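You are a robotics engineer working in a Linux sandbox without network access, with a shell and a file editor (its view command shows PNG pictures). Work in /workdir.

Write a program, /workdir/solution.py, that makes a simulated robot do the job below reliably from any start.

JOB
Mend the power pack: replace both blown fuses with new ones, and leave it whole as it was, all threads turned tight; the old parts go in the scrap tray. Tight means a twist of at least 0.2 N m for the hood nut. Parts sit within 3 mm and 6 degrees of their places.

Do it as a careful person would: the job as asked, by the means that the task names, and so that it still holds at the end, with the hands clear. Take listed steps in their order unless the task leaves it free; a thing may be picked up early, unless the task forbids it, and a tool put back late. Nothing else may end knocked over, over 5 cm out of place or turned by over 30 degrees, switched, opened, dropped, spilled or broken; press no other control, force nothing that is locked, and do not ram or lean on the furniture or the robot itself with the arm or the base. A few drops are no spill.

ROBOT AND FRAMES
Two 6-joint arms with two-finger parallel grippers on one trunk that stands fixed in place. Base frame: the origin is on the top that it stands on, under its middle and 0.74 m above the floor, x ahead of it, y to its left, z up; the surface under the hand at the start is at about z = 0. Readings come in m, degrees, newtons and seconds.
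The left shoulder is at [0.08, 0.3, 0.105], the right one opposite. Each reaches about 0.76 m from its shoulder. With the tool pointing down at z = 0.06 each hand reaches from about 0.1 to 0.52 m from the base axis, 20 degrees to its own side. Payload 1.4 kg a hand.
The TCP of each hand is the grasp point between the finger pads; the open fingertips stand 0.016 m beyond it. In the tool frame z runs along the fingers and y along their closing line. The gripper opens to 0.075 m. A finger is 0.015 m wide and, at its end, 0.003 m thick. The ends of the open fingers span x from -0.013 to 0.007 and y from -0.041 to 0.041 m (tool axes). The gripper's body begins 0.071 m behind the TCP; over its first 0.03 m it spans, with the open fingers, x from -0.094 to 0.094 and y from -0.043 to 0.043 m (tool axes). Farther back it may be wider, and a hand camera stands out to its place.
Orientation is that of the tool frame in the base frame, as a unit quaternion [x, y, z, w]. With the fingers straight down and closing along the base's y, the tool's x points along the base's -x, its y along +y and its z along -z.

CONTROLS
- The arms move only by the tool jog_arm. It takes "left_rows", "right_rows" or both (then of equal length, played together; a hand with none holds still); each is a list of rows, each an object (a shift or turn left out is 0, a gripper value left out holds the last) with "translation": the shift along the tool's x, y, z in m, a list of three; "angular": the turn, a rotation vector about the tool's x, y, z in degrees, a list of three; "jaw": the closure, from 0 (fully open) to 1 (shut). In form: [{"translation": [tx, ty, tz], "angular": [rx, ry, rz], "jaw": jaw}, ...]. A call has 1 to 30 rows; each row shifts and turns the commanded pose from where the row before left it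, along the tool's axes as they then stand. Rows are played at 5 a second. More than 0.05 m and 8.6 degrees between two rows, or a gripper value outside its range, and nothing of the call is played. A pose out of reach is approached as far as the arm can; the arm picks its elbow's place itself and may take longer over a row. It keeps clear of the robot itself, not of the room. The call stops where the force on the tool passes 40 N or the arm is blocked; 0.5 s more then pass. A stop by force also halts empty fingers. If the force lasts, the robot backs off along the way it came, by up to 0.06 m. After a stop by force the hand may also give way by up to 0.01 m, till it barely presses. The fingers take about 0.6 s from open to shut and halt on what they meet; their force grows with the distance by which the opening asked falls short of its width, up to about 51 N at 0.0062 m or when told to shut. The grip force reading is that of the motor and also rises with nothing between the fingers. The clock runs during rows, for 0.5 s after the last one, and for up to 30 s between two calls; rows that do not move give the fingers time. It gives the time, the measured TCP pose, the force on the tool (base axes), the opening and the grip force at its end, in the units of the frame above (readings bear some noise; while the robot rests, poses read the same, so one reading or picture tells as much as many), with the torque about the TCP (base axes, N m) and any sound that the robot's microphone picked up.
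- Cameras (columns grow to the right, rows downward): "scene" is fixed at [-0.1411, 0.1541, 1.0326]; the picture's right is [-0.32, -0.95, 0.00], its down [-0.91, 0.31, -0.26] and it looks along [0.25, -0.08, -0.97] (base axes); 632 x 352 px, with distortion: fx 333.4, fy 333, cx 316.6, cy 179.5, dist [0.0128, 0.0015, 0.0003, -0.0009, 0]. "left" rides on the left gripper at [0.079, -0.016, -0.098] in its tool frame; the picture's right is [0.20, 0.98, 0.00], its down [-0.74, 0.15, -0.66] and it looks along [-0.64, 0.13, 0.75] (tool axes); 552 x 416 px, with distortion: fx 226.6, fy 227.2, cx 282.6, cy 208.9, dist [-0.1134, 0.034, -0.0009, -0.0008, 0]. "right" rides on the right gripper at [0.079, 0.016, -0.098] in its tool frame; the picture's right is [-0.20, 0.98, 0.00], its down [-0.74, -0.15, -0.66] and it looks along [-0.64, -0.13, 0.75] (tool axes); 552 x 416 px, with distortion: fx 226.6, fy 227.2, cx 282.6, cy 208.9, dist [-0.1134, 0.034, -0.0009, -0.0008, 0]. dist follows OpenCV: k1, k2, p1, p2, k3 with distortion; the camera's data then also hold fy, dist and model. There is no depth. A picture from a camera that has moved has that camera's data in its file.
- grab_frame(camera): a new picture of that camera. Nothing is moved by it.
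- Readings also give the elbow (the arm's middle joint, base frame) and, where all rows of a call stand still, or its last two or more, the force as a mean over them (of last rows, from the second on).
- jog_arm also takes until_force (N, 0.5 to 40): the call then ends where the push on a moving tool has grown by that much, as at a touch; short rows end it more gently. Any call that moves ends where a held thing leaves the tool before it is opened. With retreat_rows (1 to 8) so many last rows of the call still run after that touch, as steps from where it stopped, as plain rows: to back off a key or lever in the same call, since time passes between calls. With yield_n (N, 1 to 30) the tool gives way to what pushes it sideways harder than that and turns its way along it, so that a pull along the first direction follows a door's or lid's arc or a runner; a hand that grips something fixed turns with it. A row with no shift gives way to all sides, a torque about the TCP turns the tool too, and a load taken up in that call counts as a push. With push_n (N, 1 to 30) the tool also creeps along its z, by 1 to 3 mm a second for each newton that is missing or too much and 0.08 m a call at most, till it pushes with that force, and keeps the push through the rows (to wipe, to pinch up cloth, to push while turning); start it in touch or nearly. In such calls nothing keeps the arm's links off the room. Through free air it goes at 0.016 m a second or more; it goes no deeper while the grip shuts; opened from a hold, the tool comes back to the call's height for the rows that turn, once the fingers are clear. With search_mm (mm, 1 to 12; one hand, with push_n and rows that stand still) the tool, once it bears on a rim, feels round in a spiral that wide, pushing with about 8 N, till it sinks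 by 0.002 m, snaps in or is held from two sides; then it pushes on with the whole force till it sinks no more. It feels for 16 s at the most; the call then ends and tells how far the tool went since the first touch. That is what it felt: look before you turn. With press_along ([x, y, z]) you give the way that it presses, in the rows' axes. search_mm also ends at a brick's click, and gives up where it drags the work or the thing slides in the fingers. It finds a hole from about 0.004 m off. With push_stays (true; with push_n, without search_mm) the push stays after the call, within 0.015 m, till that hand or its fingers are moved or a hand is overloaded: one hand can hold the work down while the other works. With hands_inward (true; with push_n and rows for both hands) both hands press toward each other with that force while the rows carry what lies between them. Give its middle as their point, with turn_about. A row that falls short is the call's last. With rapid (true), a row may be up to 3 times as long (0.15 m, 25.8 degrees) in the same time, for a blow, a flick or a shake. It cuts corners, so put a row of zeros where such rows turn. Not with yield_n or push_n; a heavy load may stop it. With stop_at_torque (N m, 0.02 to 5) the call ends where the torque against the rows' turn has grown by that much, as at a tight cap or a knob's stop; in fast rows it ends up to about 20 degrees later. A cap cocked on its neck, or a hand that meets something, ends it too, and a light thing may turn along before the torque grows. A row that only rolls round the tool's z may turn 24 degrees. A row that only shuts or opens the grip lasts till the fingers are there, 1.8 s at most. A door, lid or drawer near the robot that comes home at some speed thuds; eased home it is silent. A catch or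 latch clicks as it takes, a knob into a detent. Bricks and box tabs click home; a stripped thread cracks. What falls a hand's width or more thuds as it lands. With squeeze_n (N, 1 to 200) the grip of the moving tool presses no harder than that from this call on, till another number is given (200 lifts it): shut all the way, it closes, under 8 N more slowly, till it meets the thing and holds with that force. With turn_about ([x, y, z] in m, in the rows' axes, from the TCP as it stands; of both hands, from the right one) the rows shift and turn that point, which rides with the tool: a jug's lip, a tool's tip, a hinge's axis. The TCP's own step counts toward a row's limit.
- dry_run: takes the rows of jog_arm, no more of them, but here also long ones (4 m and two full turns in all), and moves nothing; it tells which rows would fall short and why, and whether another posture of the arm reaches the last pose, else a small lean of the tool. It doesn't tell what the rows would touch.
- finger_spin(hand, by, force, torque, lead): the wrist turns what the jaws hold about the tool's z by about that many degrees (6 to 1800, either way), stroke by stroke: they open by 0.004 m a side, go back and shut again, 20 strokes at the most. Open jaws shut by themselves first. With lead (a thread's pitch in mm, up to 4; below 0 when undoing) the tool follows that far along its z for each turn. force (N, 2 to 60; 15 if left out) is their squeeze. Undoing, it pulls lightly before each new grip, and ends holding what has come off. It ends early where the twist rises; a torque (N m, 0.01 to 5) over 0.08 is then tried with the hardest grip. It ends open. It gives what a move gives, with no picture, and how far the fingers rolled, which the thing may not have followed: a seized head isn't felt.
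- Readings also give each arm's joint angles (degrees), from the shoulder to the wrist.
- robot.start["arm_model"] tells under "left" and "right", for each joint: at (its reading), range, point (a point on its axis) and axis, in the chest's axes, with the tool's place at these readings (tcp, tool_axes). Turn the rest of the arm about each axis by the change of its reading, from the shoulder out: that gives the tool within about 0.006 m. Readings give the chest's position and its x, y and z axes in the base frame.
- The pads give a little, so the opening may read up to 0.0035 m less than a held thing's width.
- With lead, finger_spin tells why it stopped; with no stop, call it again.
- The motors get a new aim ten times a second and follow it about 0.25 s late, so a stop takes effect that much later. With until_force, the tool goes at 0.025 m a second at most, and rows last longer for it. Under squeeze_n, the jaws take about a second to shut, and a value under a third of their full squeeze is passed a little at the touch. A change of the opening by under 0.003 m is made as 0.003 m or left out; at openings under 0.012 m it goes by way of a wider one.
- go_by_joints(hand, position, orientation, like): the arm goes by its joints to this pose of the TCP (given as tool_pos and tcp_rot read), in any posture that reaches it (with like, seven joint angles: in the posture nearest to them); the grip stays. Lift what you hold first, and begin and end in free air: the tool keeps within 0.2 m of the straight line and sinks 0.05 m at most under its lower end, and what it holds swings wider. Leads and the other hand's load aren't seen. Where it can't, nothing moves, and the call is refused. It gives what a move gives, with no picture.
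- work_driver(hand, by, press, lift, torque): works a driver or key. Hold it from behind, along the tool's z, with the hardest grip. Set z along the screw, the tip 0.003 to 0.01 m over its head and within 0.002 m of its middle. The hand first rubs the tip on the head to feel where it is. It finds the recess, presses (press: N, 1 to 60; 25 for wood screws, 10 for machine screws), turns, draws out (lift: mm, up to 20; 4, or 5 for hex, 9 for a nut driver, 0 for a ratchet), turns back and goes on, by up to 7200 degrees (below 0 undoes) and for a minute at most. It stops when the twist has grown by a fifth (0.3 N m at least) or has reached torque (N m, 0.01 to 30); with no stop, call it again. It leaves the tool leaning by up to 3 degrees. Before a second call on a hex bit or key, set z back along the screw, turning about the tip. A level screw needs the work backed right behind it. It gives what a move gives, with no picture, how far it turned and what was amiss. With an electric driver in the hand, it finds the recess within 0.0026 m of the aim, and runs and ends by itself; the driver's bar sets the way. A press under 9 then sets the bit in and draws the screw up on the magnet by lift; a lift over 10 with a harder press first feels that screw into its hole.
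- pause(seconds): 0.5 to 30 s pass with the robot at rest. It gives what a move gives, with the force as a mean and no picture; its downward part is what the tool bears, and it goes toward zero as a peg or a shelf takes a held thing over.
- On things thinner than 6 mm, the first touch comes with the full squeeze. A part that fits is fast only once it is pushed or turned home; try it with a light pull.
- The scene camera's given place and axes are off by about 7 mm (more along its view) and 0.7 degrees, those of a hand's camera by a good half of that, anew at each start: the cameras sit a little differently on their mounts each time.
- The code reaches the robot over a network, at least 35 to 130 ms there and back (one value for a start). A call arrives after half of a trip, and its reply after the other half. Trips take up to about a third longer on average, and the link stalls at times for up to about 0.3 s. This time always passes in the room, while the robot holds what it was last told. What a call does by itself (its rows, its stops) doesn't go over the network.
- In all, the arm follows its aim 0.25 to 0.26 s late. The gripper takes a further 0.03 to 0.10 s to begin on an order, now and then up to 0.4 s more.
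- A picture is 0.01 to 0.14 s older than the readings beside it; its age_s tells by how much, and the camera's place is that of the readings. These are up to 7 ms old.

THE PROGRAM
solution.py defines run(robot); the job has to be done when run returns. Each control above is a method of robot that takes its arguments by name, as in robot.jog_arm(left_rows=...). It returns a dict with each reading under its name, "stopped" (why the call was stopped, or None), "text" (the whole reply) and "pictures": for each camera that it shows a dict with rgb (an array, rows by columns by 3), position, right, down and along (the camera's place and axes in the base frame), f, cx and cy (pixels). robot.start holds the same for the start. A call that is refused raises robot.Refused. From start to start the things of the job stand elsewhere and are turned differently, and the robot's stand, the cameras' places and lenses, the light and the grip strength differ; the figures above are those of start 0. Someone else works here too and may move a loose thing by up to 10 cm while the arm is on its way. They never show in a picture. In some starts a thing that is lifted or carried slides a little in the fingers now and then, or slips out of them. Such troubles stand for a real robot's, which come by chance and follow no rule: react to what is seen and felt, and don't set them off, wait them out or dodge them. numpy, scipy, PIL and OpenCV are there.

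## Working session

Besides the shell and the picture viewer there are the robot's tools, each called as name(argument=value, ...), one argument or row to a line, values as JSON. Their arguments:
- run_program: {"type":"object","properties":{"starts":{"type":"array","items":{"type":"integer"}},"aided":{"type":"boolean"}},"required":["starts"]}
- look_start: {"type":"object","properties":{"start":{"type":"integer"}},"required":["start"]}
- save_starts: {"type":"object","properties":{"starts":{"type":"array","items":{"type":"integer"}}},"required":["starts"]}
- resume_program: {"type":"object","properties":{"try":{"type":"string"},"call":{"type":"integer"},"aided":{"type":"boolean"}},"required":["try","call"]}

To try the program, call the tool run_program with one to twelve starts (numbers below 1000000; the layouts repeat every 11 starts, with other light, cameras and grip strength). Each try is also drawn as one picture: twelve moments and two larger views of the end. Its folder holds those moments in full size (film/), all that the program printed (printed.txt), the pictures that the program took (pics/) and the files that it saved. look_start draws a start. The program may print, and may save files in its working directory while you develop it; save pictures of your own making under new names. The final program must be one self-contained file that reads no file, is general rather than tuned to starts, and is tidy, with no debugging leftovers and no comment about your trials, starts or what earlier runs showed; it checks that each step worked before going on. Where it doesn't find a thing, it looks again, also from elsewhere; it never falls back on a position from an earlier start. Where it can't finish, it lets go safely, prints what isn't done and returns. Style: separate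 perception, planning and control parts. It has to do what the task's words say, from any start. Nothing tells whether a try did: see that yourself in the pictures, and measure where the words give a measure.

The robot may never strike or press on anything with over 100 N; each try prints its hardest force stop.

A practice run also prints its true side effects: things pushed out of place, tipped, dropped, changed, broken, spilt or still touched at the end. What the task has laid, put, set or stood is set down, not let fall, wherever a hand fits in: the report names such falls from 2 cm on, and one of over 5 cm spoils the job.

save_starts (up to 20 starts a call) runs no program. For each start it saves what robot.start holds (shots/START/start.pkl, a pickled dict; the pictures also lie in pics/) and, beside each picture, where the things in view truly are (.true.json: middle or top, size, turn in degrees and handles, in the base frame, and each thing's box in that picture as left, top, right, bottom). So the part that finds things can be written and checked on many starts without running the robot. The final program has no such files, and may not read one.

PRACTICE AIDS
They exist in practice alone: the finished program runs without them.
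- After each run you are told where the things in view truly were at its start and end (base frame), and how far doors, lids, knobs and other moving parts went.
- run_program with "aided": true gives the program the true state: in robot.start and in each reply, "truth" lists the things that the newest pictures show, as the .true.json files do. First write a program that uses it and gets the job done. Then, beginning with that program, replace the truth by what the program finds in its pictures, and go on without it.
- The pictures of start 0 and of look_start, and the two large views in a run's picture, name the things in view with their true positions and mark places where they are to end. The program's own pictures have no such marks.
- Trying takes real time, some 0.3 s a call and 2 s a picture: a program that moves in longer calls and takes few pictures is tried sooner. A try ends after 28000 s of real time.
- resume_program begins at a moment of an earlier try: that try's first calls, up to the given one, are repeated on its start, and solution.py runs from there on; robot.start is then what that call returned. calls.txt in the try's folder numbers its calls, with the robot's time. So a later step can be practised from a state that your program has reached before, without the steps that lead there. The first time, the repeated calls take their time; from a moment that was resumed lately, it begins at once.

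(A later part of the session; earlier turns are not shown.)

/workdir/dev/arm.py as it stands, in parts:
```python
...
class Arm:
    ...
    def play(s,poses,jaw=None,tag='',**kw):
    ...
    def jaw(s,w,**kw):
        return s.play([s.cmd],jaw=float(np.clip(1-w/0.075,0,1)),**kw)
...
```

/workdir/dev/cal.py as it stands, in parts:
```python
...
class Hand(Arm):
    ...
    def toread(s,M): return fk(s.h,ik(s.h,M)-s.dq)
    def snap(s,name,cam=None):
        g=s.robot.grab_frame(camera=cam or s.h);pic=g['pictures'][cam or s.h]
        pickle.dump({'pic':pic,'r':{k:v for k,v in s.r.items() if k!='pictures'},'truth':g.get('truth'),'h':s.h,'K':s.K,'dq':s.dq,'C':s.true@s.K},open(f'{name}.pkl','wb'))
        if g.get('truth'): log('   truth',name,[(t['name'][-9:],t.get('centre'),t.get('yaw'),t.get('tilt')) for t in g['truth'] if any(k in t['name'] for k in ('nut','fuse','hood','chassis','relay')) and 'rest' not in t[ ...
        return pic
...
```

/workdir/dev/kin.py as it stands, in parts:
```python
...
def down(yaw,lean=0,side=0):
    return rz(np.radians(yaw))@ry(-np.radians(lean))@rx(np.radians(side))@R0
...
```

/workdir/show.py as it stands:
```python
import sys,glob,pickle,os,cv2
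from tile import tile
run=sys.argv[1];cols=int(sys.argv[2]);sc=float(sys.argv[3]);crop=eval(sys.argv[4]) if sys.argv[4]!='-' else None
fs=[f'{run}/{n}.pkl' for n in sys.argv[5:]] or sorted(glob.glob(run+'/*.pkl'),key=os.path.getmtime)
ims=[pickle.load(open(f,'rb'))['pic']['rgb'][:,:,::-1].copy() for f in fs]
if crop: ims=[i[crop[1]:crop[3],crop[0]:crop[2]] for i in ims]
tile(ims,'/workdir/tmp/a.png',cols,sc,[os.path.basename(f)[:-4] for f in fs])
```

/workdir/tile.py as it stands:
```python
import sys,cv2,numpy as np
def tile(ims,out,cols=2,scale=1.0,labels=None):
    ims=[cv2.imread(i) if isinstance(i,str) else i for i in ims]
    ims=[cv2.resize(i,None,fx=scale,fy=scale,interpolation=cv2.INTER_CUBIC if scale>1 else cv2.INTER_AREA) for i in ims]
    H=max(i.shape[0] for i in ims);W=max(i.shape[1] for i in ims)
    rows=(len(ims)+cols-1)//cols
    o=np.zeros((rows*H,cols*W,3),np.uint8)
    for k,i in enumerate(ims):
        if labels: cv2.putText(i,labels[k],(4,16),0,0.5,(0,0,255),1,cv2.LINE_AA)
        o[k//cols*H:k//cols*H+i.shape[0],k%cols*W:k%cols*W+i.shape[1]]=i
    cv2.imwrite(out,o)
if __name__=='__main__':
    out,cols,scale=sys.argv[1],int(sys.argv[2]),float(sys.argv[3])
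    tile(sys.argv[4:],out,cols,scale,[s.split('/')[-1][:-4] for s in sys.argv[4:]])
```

View /workdir/tmp/a.png

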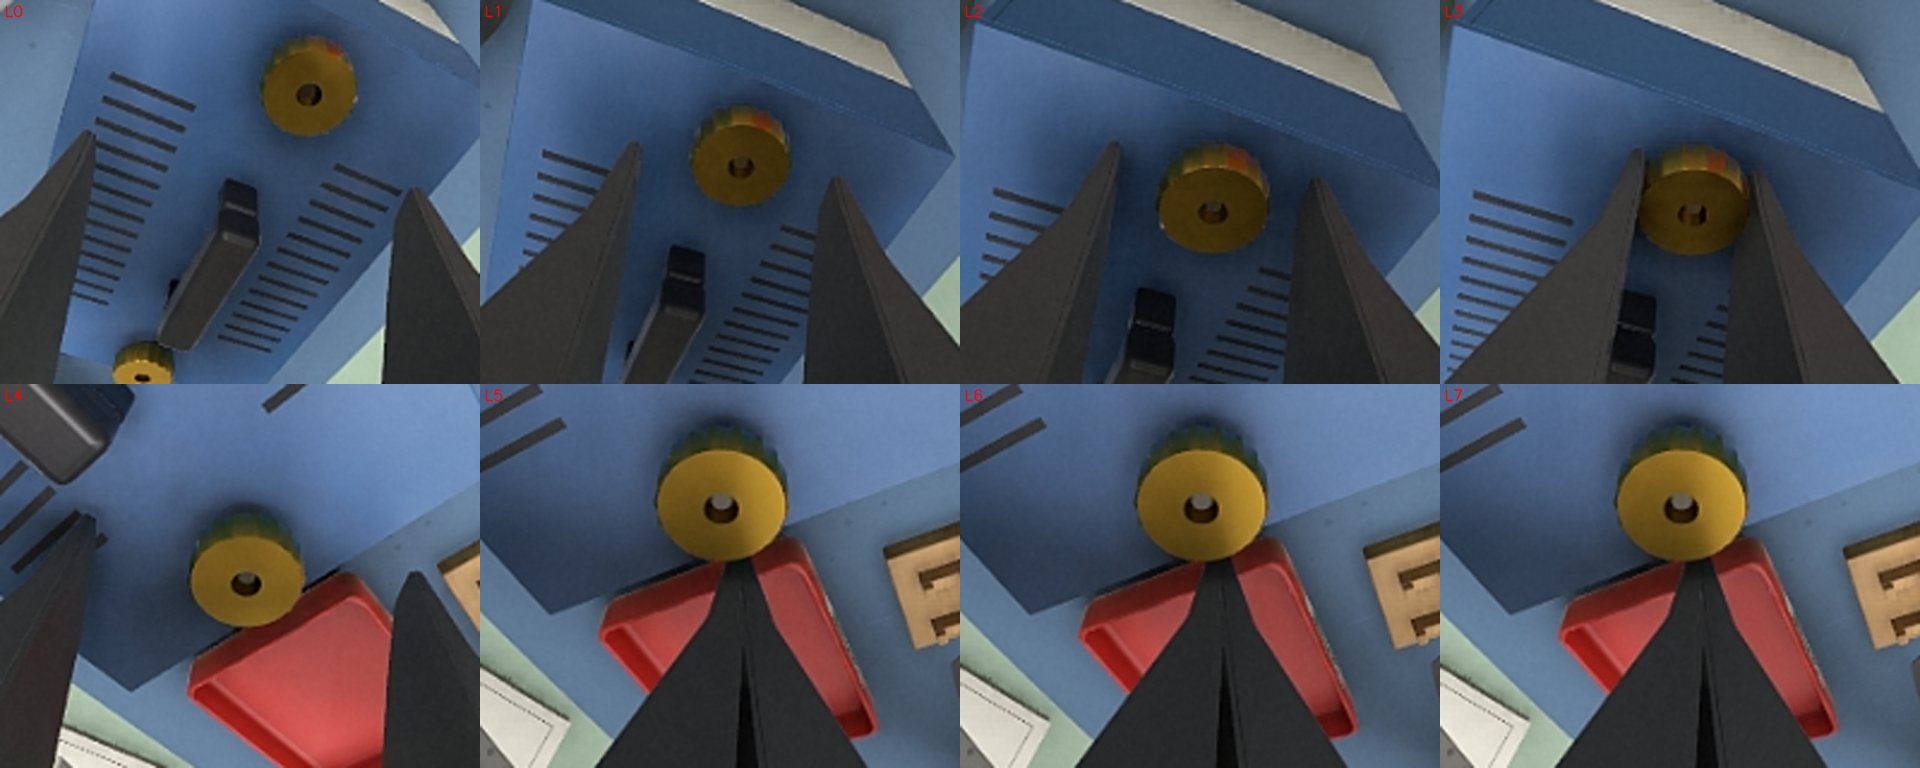

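```bash
cd /workdir; sed -i "s/if g.get('truth'): log('   truth',name,.*/if g.get('truth'): log('   truth',name,*[f\"{t['name'][-8:]}{t.get('centre')}{t.get('yaw'):.0f}\/{t.get('tilt')}\".replace(' ','') for t in g['truth'] if any(k in t['name'] for k in WATCH) and 'rest' not in t['name']])/; s/^FV=/WATCH=['nut']\nFV=/" dev/cal.py
cat > solution.py <<'EOF'
import sys; sys.path.insert(0,'/workdir/dev')
from cal import *
def run(robot):
    L=Hand(robot,'left','/workdir/runs/008_start6/s1.p')
    c=np.array([0.135,0.012,0.109]);pitch=0.0015
    y0=-80
    for k in range(8):
        L.play([L.toread(T(down(y),c)) for y in np.linspace(y0,-160,23)[1:]],jaw=1-0.036/0.075)
        L.snap(f'a{k}')
        L.jaw(0,squeeze_n=30)
        L.play([L.toread(T(down(y),c+[0,0,pitch*(y+160)/360])) for y in np.linspace(-160,20,24)[1:]]);y0=20
        c=c+[0,0,pitch/2]
        L.snap(f'b{k}')
        L.jaw(0.036)
EOF
```

```text
(no output)
```

resume_program(
  try="008_start6",
  call=7,
  aided=true,
)

```text
start 6: the program ran to its end; ended at 108 s after 48 calls; force stops 0; side effects: none; picture: runs/009_start6/film.png
truly, at the start (base frame, m): power pack hood middle [0.135, -0.06, 0.082], turned -90.0 degrees; new fuse middle [0.0, 0.2, 0.005], turned 114.0 degrees; new fuse middle [0.1, 0.066, 0.005], turned 141.0 degrees; hood nut middle [0.135, 0.012, 0.097], turned -90.0 degrees; scrap tray top [0.19, 0.155, 0.004], turned -90.0 degrees; scrap tray middle [0.19, 0.155, 0.011], turned -90.0 degrees; power pack leaflet middle [0.454, -0.019, 0.133], turned -76.0 degrees; nail brush middle [0.46, 0.62, 0.137], turned -10.0 degrees; power pack chassis middle [0.135, -0.06, 0.051], turned -90.0 degrees; fuse rest middle [0.065, 0.145, 0.011], turned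 -90.0 degrees; cross screwdriver middle [0.62, 0.64, 0.135], turned -70.0 degrees
truly, at the end (base frame, m): power pack hood middle [0.135, -0.06, 0.082], turned -90.0 degrees; new fuse middle [0.0, 0.2, 0.005], turned 114.0 degrees; new fuse middle [0.1, 0.066, 0.005], turned 141.0 degrees; hood nut middle [0.135, 0.012, 0.101], turned -84.0 degrees; hood nut middle [0.135, -0.132, 0.097], turned -90.0 degrees; scrap tray top [0.19, 0.155, 0.004], turned -90.0 degrees; power pack chassis middle [0.135, -0.06, 0.051], turned -90.0 degrees; fuse rest middle [0.065, 0.145, 0.011], turned -90.0 degrees; scrap tray middle [0.19, 0.155, 0.011], turned -90.0 degrees; power pack leaflet middle [0.454, -0.019, 0.133], turned -76.0 degrees
```

```bash
cd /workdir; cut -c1-200 runs/009_start6/log.txt | sed -n '1,12p;37,48p'; grep truth runs/009_start6/log.txt | cut -c1-60; python3 show.py runs/009_start6 4 2.2 "(180,110,380,270)" a0 b0 a1 b1 a6 b6 a7 b7
```

```text
[12.6]  l p [0.1405 0.0113 0.1123] cmd-p [-0.1  0.3  0.3] [-0.3 -0.2 -0.3] q [ 82.5   7.9  99.   74.2  89.5 -80.7] F [-0.6 -0.4  0.7] T [-0.02, 0.04, 0.04] w 0.036 0.1  
   truth a0 hoodnut[0.135,0.012,0.097]-90/0 hoodnut[0.135,-0.132,0.097]-90/0
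[13.8]  l p [0.1411 0.0119 0.1125] cmd-p [-0.7 -0.3  0.1] [-0.2  0.1 -0.1] q [ 82.5   7.6  99.3  74.   89.7 -80.8] F [-0.3 -0.9 -0.3] T [0.15, 0.1, -0.04] w 0.0247 27.8  
[19.0]  l p [0.1384 0.0166 0.1122] cmd-p [-0.6  1.   1.7] [-0.2  0.   0.4] q [ 65.9   6.3 100.9  73.7  89.8  82.1] F [ 0.2 -0.5 -0.7] T [0.1, 0.09, -0.08] w 0.0245 27.3  
   truth b0 hoodnut[0.135,0.012,0.097]90/0 hoodnut[0.135,-0.132,0.097]-90/0
[20.1]  l p [0.1379 0.0166 0.1124] cmd-p [-0.1  1.   1.5] [-0.2 -0.1  0.2] q [ 65.9   6.2 101.   73.7  89.7  82.3] F [-0.7 -1.5 -0.7] T [0.0, 0.02, -0.03] w 0.0355 0.0  
[25.0]  l p [0.1405 0.0107 0.1134] cmd-p [-0.1  0.9 -0.1] [-0.2 -0.  -0.3] q [ 82.5   8.   98.7  74.3  89.6 -80.6] F [ 0.8 -3.7  0.8] T [0.04, 0.0, 0.04] w 0.0355 0.1  
   truth a1 hoodnut[0.135,0.012,0.097]91/0 hoodnut[0.135,-0.132,0.097]-90/0
[26.5]  l p [0.1396 0.0114 0.1132] cmd-p [0.8 0.2 0.1] [-0.3 -0.2 -0.2] q [ 82.7   7.9  98.9  74.3  89.6 -80.5] F [-0.4  1.2 -0.1] T [-0.18, -0.05, -0.02] w 0.0245 27.8  
[31.9]  l p [0.1387 0.0169 0.1131] cmd-p [-0.9  0.8  1.5] [-0.5  0.6  0.1] q [ 66.2   6.2 100.7  74.   90.4  82.7] F [ 2.1 -4.3  0.6] T [0.26, 0.12, -0.09] w 0.0245 27.6  
   truth b1 hoodnut[0.135,0.012,0.098]-88/0 hoodnut[0.135,-0.132,0.097]-90/0
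[32.9]  l p [0.1372 0.0179 0.1137] cmd-p [ 0.6 -0.2  0.9] [-0.3  0.3 -0.2] q [ 66.1   5.8 101.1  74.   90.   82.9] F [ 0.1  0.6 -1.2] T [-0.01, -0.04, 0.01] w 0.0364 0.2  
[88.0]  l p [0.1381 0.0067 0.1164] cmd-p [2.3 4.9 0.7] [-0.4 -0.2 -1. ] q [ 83.    9.1  96.7  75.4  89.5 -79.4] F [ 0.5 -2.   1.6] T [0.0, -0.04, 0.01] w 0.0364 0.1  
   truth a6 hoodnut[0.135,0.012,0.1]-85/0 hoodnut[0.135,-0.132,0.097]-90/0
[89.2]  l p [0.1374 0.0101 0.1164] cmd-p [3.  1.5 0.7] [-0.6 -0.3 -1. ] q [ 83.    8.6  97.3  75.6  89.4 -79.5] F [-0.4  0.5 -0.1] T [-0.04, -0.01, 0.05] w 0.0241 27.8  
[94.4]  l p [0.1406 0.0174 0.1161] cmd-p [-2.8  0.3  2.3] [-1.5  1.1 -0.5] q [66.3  6.7 99.3 75.6 91.3 83.5] F [ 3.1 -0.3 -0.2] T [-0.02, 0.06, -0.05] w 0.0241 27.8  
   truth b6 hoodnut[0.135,0.012,0.1]95/0 hoodnut[0.135,-0.132,0.097]-90/0
[95.4]  l p [0.1366 0.0144 0.1181] cmd-p [1.2 3.3 0.3] [-0.5  0.4 -0.7] q [66.5  6.4 99.4 75.2 90.1 83.9] F [ 0.  -0.5 -0.1] T [0.04, 0.01, -0.05] w 0.0362 0.1  
[100.4]  l p [0.1384 0.0065 0.1182] cmd-p [ 2.   5.2 -0.4] [-0.1  0.1 -1.2] q [ 83.1   8.8  96.6  75.4  89.8 -79.1] F [ 0.1 -3.3  0.4] T [0.05, 0.03, 0.04] w 0.0362 0.0  
   truth a7 hoodnut[0.135,0.012,0.1]95/0 hoodnut[0.135,-0.132,0.097]-90/0
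[101.8]  l p [0.1378 0.0101 0.1179] cmd-p [ 2.6  1.6 -0.1] [-0.8 -0.2 -1.1] q [ 83.    8.7  96.8  76.1  89.4 -79.4] F [-0.7  1.1 -0.3] T [-0.11, 0.0, -0.01] w 0.0243 27.1  
[107.0]  l p [0.1402 0.0174 0.1172] cmd-p [-2.4  0.3  1.9] [-1.4  1.4 -1. ] q [66.5  6.6 99.2 75.9 91.5 84.1] F [ 0.4  2.7 -1. ] T [0.1, -0.04, 0.02] w 0.0243 27.4  
   truth b7 hoodnut[0.135,0.012,0.101]-84/0 hoodnut[0.135,-0.132,0.097]-90/0
[108.1]  l p [0.1368 0.0157 0.1182] cmd-p [1.  2.  0.9] [-0.9  0.3 -1. ] q [66.5  6.6 99.2 75.8 90.2 84.1] F [1.1 0.8 0.2] T [0.04, 0.01, -0.05] w 0.0362 0.1  
   truth a0 hoodnut[0.135,0.012,0.097]-90/0 hoodnut[0.135,-0
   truth b0 hoodnut[0.135,0.012,0.097]90/0 hoodnut[0.135,-0.
   truth a1 hoodnut[0.135,0.012,0.097]91/0 hoodnut[0.135,-0.
   truth b1 hoodnut[0.135,0.012,0.098]-88/0 hoodnut[0.135,-0
   truth a2 hoodnut[0.135,0.012,0.098]-88/0 hoodnut[0.135,-0
   truth b2 hoodnut[0.135,0.012,0.098]93/0 hoodnut[0.135,-0.
   truth a3 hoodnut[0.135,0.012,0.098]93/0 hoodnut[0.135,-0.
   truth b3 hoodnut[0.135,0.012,0.099]-86/0 hoodnut[0.135,-0
   truth a4 hoodnut[0.135,0.012,0.099]-86/0 hoodnut[0.135,-0
   truth b4 hoodnut[0.135,0.012,0.099]95/0 hoodnut[0.135,-0.
   truth a5 hoodnut[0.135,0.012,0.099]95/0 hoodnut[0.135,-0.
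   truth b5 hoodnut[0.135,0.012,0.1]-85/0 hoodnut[0.135,-0.1
   truth a6 hoodnut[0.135,0.012,0.1]-85/0 hoodnut[0.135,-0.1
   truth b6 hoodnut[0.135,0.012,0.1]95/0 hoodnut[0.135,-0.13
   truth a7 hoodnut[0.135,0.012,0.1]95/0 hoodnut[0.135,-0.13
   truth b7 hoodnut[0.135,0.012,0.101]-84/0 hoodnut[0.135,-0
```

View /workdir/tmp/a.png

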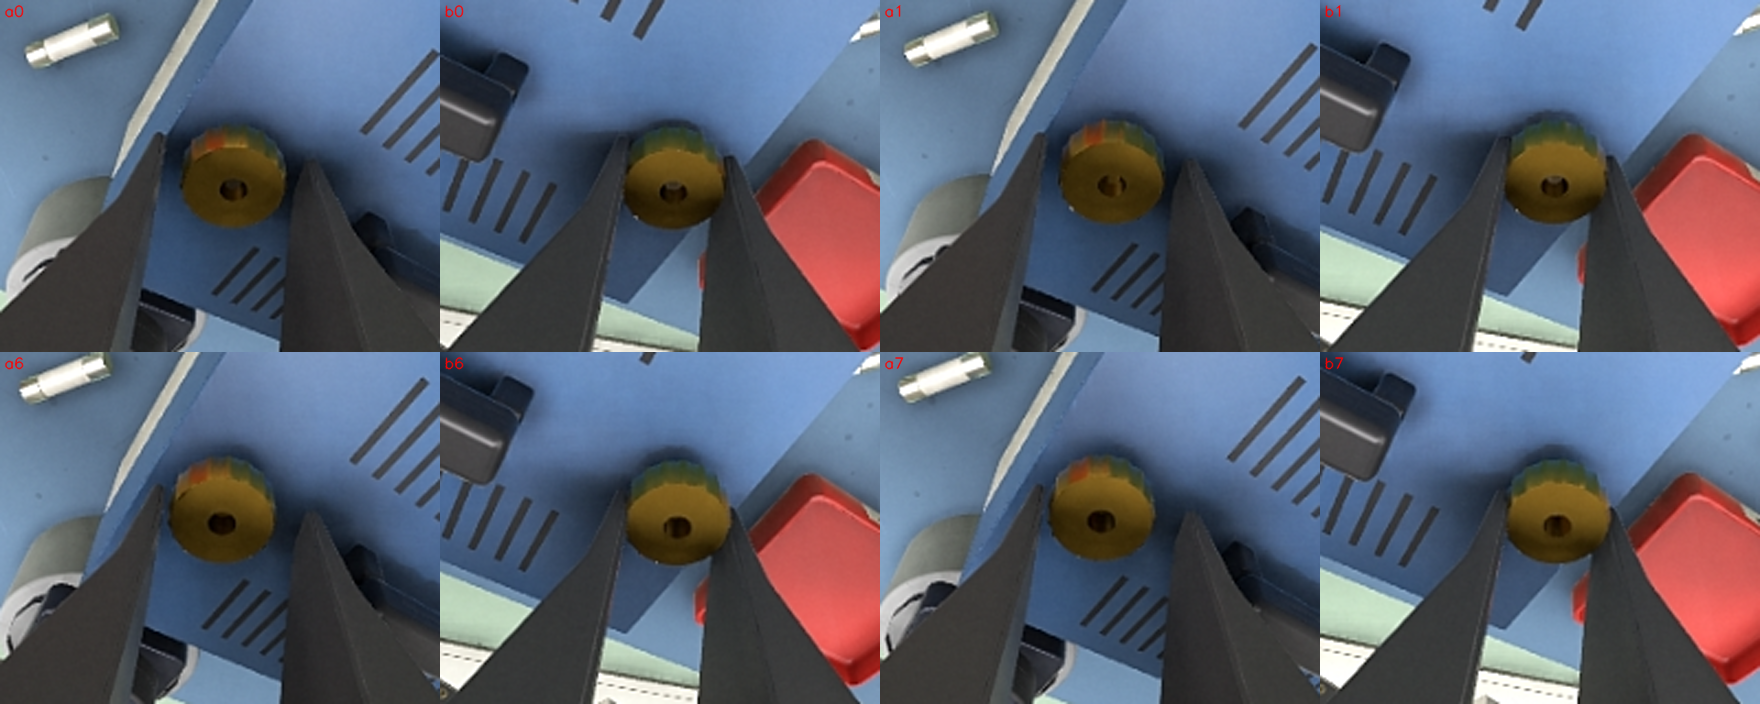

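```bash
cd /workdir; grep -v truth runs/009_start6/log.txt | sed 's/.*cmd-p//; s/ q .* F/ F/' | cut -c1-120
```

```text
 [-0.1  0.3  0.3] [-0.3 -0.2 -0.3] F [-0.6 -0.4  0.7] T [-0.02, 0.04, 0.04] w 0.036 0.1  
 [-0.7 -0.3  0.1] [-0.2  0.1 -0.1] F [-0.3 -0.9 -0.3] T [0.15, 0.1, -0.04] w 0.0247 27.8  
 [-0.6  1.   1.7] [-0.2  0.   0.4] F [ 0.2 -0.5 -0.7] T [0.1, 0.09, -0.08] w 0.0245 27.3  
 [-0.1  1.   1.5] [-0.2 -0.1  0.2] F [-0.7 -1.5 -0.7] T [0.0, 0.02, -0.03] w 0.0355 0.0  
 [-0.1  0.9 -0.1] [-0.2 -0.  -0.3] F [ 0.8 -3.7  0.8] T [0.04, 0.0, 0.04] w 0.0355 0.1  
 [0.8 0.2 0.1] [-0.3 -0.2 -0.2] F [-0.4  1.2 -0.1] T [-0.18, -0.05, -0.02] w 0.0245 27.8  
 [-0.9  0.8  1.5] [-0.5  0.6  0.1] F [ 2.1 -4.3  0.6] T [0.26, 0.12, -0.09] w 0.0245 27.6  
 [ 0.6 -0.2  0.9] [-0.3  0.3 -0.2] F [ 0.1  0.6 -1.2] T [-0.01, -0.04, 0.01] w 0.0364 0.2  
 [-0.1  2.4 -0.4] [-0.1  0.1 -0.5] F [-0.7 -4.5  0.1] T [-0.02, 0.06, 0.03] w 0.0364 0.0  
 [0.4 0.4 0.2] [-0.5 -0.1 -0.4] F [-0.1 -0.1 -0.5] T [0.06, 0.03, 0.01] w 0.0245 30.6  
 [-1.1  0.7  1.9] [-0.5  0.7 -0. ] F [ 1.5 -1.9  0.3] T [0.19, 0.08, -0.04] w 0.0245 29.8  
 [0.1 1.4 1.6] [-0.4  0.2 -0.2] F [ 0.6 -1.4 -0.5] T [0.03, 0.03, -0.01] w 0.0364 0.0  
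 [-0.5  2.1  0.1] [-0.4 -0.2 -0.8] F [-0.6 -1.4 -1.3] T [-0.05, 0.02, 0.03] w 0.0364 0.0  
 [0.4 0.3 0. ] [-0.5 -0.2 -0.6] F [-0.7  5.  -0.2] T [-0.25, -0.07, -0.05] w 0.0245 29.9  
 [-2.3  0.3  1.4] [-0.8  0.9 -0.3] F [0.5 0.5 0.1] T [-0.13, -0.11, -0.05] w 0.0243 29.2  
 [-0.5  1.1  1.5] [-0.6  0.4 -0.3] F [ 0.3 -0.1 -0.3] T [-0.04, -0.03, -0.04] w 0.0364 0.0  
 [1.4 3.2 0.5] [-0.3  0.1 -0.9] F [ 0.9 -2.4  1.8] T [0.07, -0.01, 0.03] w 0.0364 0.0  
 [ 2.4  1.2 -0.3] [-0.6 -0.3 -0.6] F [ 0.  -0.2  0.9] T [0.01, 0.05, -0.04] w 0.0243 27.2  
 [-2.   0.4  1.6] [-1.   1.1 -0. ] F [ 3.9 -3.2  1.1] T [0.17, 0.2, -0.06] w 0.0243 26.7  
 [0.9 1.9 0.3] [-0.6  0.3 -0.4] F [ 0.8 -1.  -0.4] T [0.0, -0.02, -0.01] w 0.0364 0.1  
 [1.9 2.5 0.3] [-0.4 -0.1 -0.7] F [ 0.   0.2 -0.8] T [-0.02, -0.02, 0.06] w 0.0364 0.1  
 [2.2 0.8 0.5] [-0.5 -0.2 -0.9] F [ 0.6 -1.2  0.3] T [0.05, 0.06, 0.0] w 0.0243 26.8  
 [-1.9  0.7  1.8] [-1.3  1.  -0.5] F [ 2.2  0.1 -0.2] T [-0.07, 0.09, -0.07] w 0.0243 26.5  
 [0.6 2.2 1.4] [-0.7  0.5 -0.4] F [ 1.  -0.7  0.8] T [0.05, -0.05, -0.03] w 0.0364 0.0  
 [2.3 4.9 0.7] [-0.4 -0.2 -1. ] F [ 0.5 -2.   1.6] T [0.0, -0.04, 0.01] w 0.0364 0.1  
 [3.  1.5 0.7] [-0.6 -0.3 -1. ] F [-0.4  0.5 -0.1] T [-0.04, -0.01, 0.05] w 0.0241 27.8  
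 [-2.8  0.3  2.3] [-1.5  1.1 -0.5] F [ 3.1 -0.3 -0.2] T [-0.02, 0.06, -0.05] w 0.0241 27.8  
 [1.2 3.3 0.3] [-0.5  0.4 -0.7] F [ 0.  -0.5 -0.1] T [0.04, 0.01, -0.05] w 0.0362 0.1  
 [ 2.   5.2 -0.4] [-0.1  0.1 -1.2] F [ 0.1 -3.3  0.4] T [0.05, 0.03, 0.04] w 0.0362 0.0  
 [ 2.6  1.6 -0.1] [-0.8 -0.2 -1.1] F [-0.7  1.1 -0.3] T [-0.11, 0.0, -0.01] w 0.0243 27.1  
 [-2.4  0.3  1.9] [-1.4  1.4 -1. ] F [ 0.4  2.7 -1. ] T [0.1, -0.04, 0.02] w 0.0243 27.4  
 [1.  2.  0.9] [-0.9  0.3 -1. ] F [1.1 0.8 0.2] T [0.04, 0.01, -0.05] w 0.0362 0.1  
```

```bash
cd /workdir; ls; ls dev runs; cat solution.py; cat dev/kin.py dev/arm.py
```

```text
__pycache__
dev
pics
runs
shots
show.py
solution.py
start0
tile.py
tmp
dev:
__pycache__
arm.py
ba.py
cal.py
cam.py
finger.p
finger.py
finger2.p
finger2.py
fit.py
kfit.py
kfit2.py
kin.py

runs:
002_start1
003_start0
004_start6
007_start0
007_start5
007_start6
007_start8
008_start6
009_start6
import sys; sys.path.insert(0,'/workdir/dev')
from cal import *
def run(robot):
    L=Hand(robot,'left','/workdir/runs/008_start6/s1.p')
    c=np.array([0.135,0.012,0.109]);pitch=0.0015
    y0=-80
    for k in range(8):
        L.play([L.toread(T(down(y),c)) for y in np.linspace(y0,-160,23)[1:]],jaw=1-0.036/0.075)
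        L.snap(f'a{k}')
        L.jaw(0,squeeze_n=30)
        L.play([L.toread(T(down(y),c+[0,0,pitch*(y+160)/360])) for y in np.linspace(-160,20,24)[1:]]);y0=20
        c=c+[0,0,pitch/2]
        L.snap(f'b{k}')
        L.jaw(0.036)
import numpy as np
from scipy.spatial.transform import Rotation as Rot
np.set_printoptions(precision=4,suppress=True,linewidth=170)
def rx(a):
    c,s=np.cos(a),np.sin(a);return np.array([[1,0,0],[0,c,-s],[0,s,c]])
def ry(a):
    c,s=np.cos(a),np.sin(a);return np.array([[c,0,s],[0,1,0],[-s,0,c]])
def rz(a):
    c,s=np.cos(a),np.sin(a);return np.array([[c,-s,0],[s,c,0],[0,0,1]])
R0=np.diag([-1.,1,-1])
SIDE={'left':1,'right':-1}
LIM=np.array([[-148,173],[-88,118],[2,175],[-88,88],[2,178],[-118,118.]])
TCP=np.array([0.044,0,0.1663])
def T(R,p):
    M=np.eye(4);M[:3,:3]=R;M[:3,3]=p;return M
def inv(M):
    return T(M[:3,:3].T,-M[:3,:3].T@M[:3,3])
def down(yaw,lean=0,side=0):
    return rz(np.radians(yaw))@ry(-np.radians(lean))@rx(np.radians(side))@R0
def chain(h,q):
    s=SIDE[h];a=np.radians(q)
    B=rz(-s*a[0]);th=a[1]+a[2]+a[3]-np.pi
    p0=np.array([0.06,0.3*s,0.105])
    p1=p0+B@[0.02,0,0]
    p2=p1+B@ry(a[1])@[0,0,0.264]
    p3=p2+B@ry(a[1]+a[2]-np.pi/2)@[0.245,0,0.06]
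    R4=B@ry(th)
    W=p3+R4@[0,0,-0.074]
    R5=R4@rx(s*(a[4]-np.pi/2))
    R=R5@rz(s*a[5])@R0
    pts=[p0,p1,p2,p3,W,W]
    ax=[np.array([0,0,-s]),B[:,1],B[:,1],B[:,1],s*R4[:,0],s*R5[:,2]]
    return T(R,W+R@TCP),np.array(pts),np.array(ax)
def fk(h,q): return chain(h,q)[0]
def ik(h,M):
    s=SIDE[h];R=M[:3,:3]
    W=M[:3,3]-R@TCP-[0.06,0.3*s,0.105]
    phi=np.arctan2(W[1],W[0])
    N=rz(-phi)@R@R0
    th=np.arctan2(N[0,2],N[2,2]);be=-np.arcsin(np.clip(N[1,2],-1,1));ga=np.arctan2(N[1,0],N[1,1])
    r=np.hypot(W[0],W[1])-0.02+0.074*np.sin(th);z=W[2]+0.074*np.cos(th)
    L1,L2=0.264,np.hypot(0.245,0.06);d=np.hypot(r,z)
    c=(d*d-L1*L1-L2*L2)/(2*L1*L2)
    if abs(c)>1: return None
    e=np.arccos(c)
    a2=np.arctan2(r,z)-np.arctan2(L2*np.sin(e),L1+L2*c)
    a3=e+np.arctan2(0.06,0.245)
    return np.degrees([-s*phi,a2,a3,th+np.pi-a2-a3,s*be+np.pi/2,s*ga])
def margin(q):
    return -99 if q is None else min((q-LIM[:,0]).min(),(LIM[:,1]-q).min())
def read_pose(r,h): return T(Rot.from_quat(r[h+'_tcp_rot']).as_matrix(),r[h+'_tool_pos'])
def read_q(r,h): return np.delete(np.array(r[h+'_joint angles'],float),2)
def rotvec(R): return Rot.from_matrix(R).as_rotvec()
def expm(v): return Rot.from_rotvec(v).as_matrix()
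if __name__=='__main__':
    import pickle
    for i in range(4):
        s=pickle.load(open(f'../shots/{i}/start.pkl','rb'))
        for h in SIDE:
            M=read_pose(s,h);q=read_q(s,h)
            print(fk(h,q)[:3,3]-M[:3,3],np.degrees(rotvec(fk(h,q)[:3,:3].T@M[:3,:3])),ik(h,M)-q)
    for h in SIDE:
        q=np.array([30,10,100,60,70,40.]);print(ik(h,fk(h,q)))
from kin import *
import pickle,time
def log(*a):
    with open('log.txt','a') as f: print(*a,file=f)
class Arm:
    def __init__(s,robot,h):
        s.robot=robot;s.h=h;s.take(robot.start);s.cmd=s.M.copy();s.n=0
    def take(s,r):
        s.r=r;s.M=read_pose(r,s.h);s.q=read_q(r,s.h);s.F=np.array(r[s.h+'_force']);s.w=r[s.h+'_grip_width'];return r
    def note(s,tag=''):
        r=s.r
        extra=[l for l in r['text'].split('\n') if not any(l.startswith(k) for k in ('t:','left_','right_','chest','left joints','right joints'))]
        log(f"[{r['t']:.1f}] {tag} {s.h[0]} p",s.M[:3,3],'cmd-p',np.round((s.cmd[:3,3]-s.M[:3,3])*1e3,1),np.round(np.degrees(rotvec(s.cmd[:3,:3]@s.M[:3,:3].T)),1),'q',s.q,'F',s.F,'T',r[s.h+'_ft_torque'],'w',s.w,r[s.h+'_grasp_force'],r['stopped'] or '',extra or '')
    def play(s,poses,jaw=None,tag='',**kw):
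        for k in range(0,len(poses),30):
            rows=[];c=s.cmd
            for P in poses[k:k+30]:
                D=inv(c)@P;row={'translation':D[:3,3].tolist(),'angular':np.degrees(rotvec(D[:3,:3])).tolist()}
                if jaw is not None: row['jaw']=jaw
                rows.append(row);c=P
            s.take(s.robot.jog_arm(**{s.h+'_rows':rows},**kw));s.cmd=c;s.note(tag)
        return s.r
    def line(s,M,step=0.02,ang=7,**kw):
        A=s.cmd;rv=rotvec(A[:3,:3].T@M[:3,:3]);d=M[:3,3]-A[:3,3]
        n=int(max(1,np.ceil(np.linalg.norm(d)/step-1e-6),np.ceil(np.degrees(np.linalg.norm(rv))/ang)))
        return s.play([T(A[:3,:3]@expm(rv*t),A[:3,3]+d*t) for t in np.arange(1,n+1)/n],**kw)
    def shift(s,d,**kw):
        M=s.cmd.copy();M[:3,3]+=d;return s.line(M,**kw)
    def joints(s,*qs,**kw):
        q0=ik(s.h,s.cmd);P=[]
        for q in qs:
            q=ik(s.h,q) if np.shape(q)==(4,4) else np.array(q,float)
            assert margin(q)>0.5,q
            n=1
            while True:
                Ps=[fk(s.h,q0+(q-q0)*t) for t in np.arange(n+1)/n]
                if all(np.linalg.norm(a[:3,3]-b[:3,3])<0.035 and np.linalg.norm(rotvec(a[:3,:3].T@b[:3,:3]))<np.radians(8) for a,b in zip(Ps,Ps[1:])): break
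                n+=1
            P+=Ps[1:];q0=q
        return s.play(P,**kw)
    def jaw(s,w,**kw):
        return s.play([s.cmd],jaw=float(np.clip(1-w/0.075,0,1)),**kw)
    def snap(s,name,cam=None):
        g=s.robot.grab_frame(camera=cam or s.h);pic=g['pictures'][cam or s.h]
        pickle.dump({'pic':pic,'r':{k:v for k,v in s.r.items() if k!='pictures'},'truth':g.get('truth'),'h':s.h,'cmd':s.cmd},open(f'{name}.pkl','wb'))
        return pic
```

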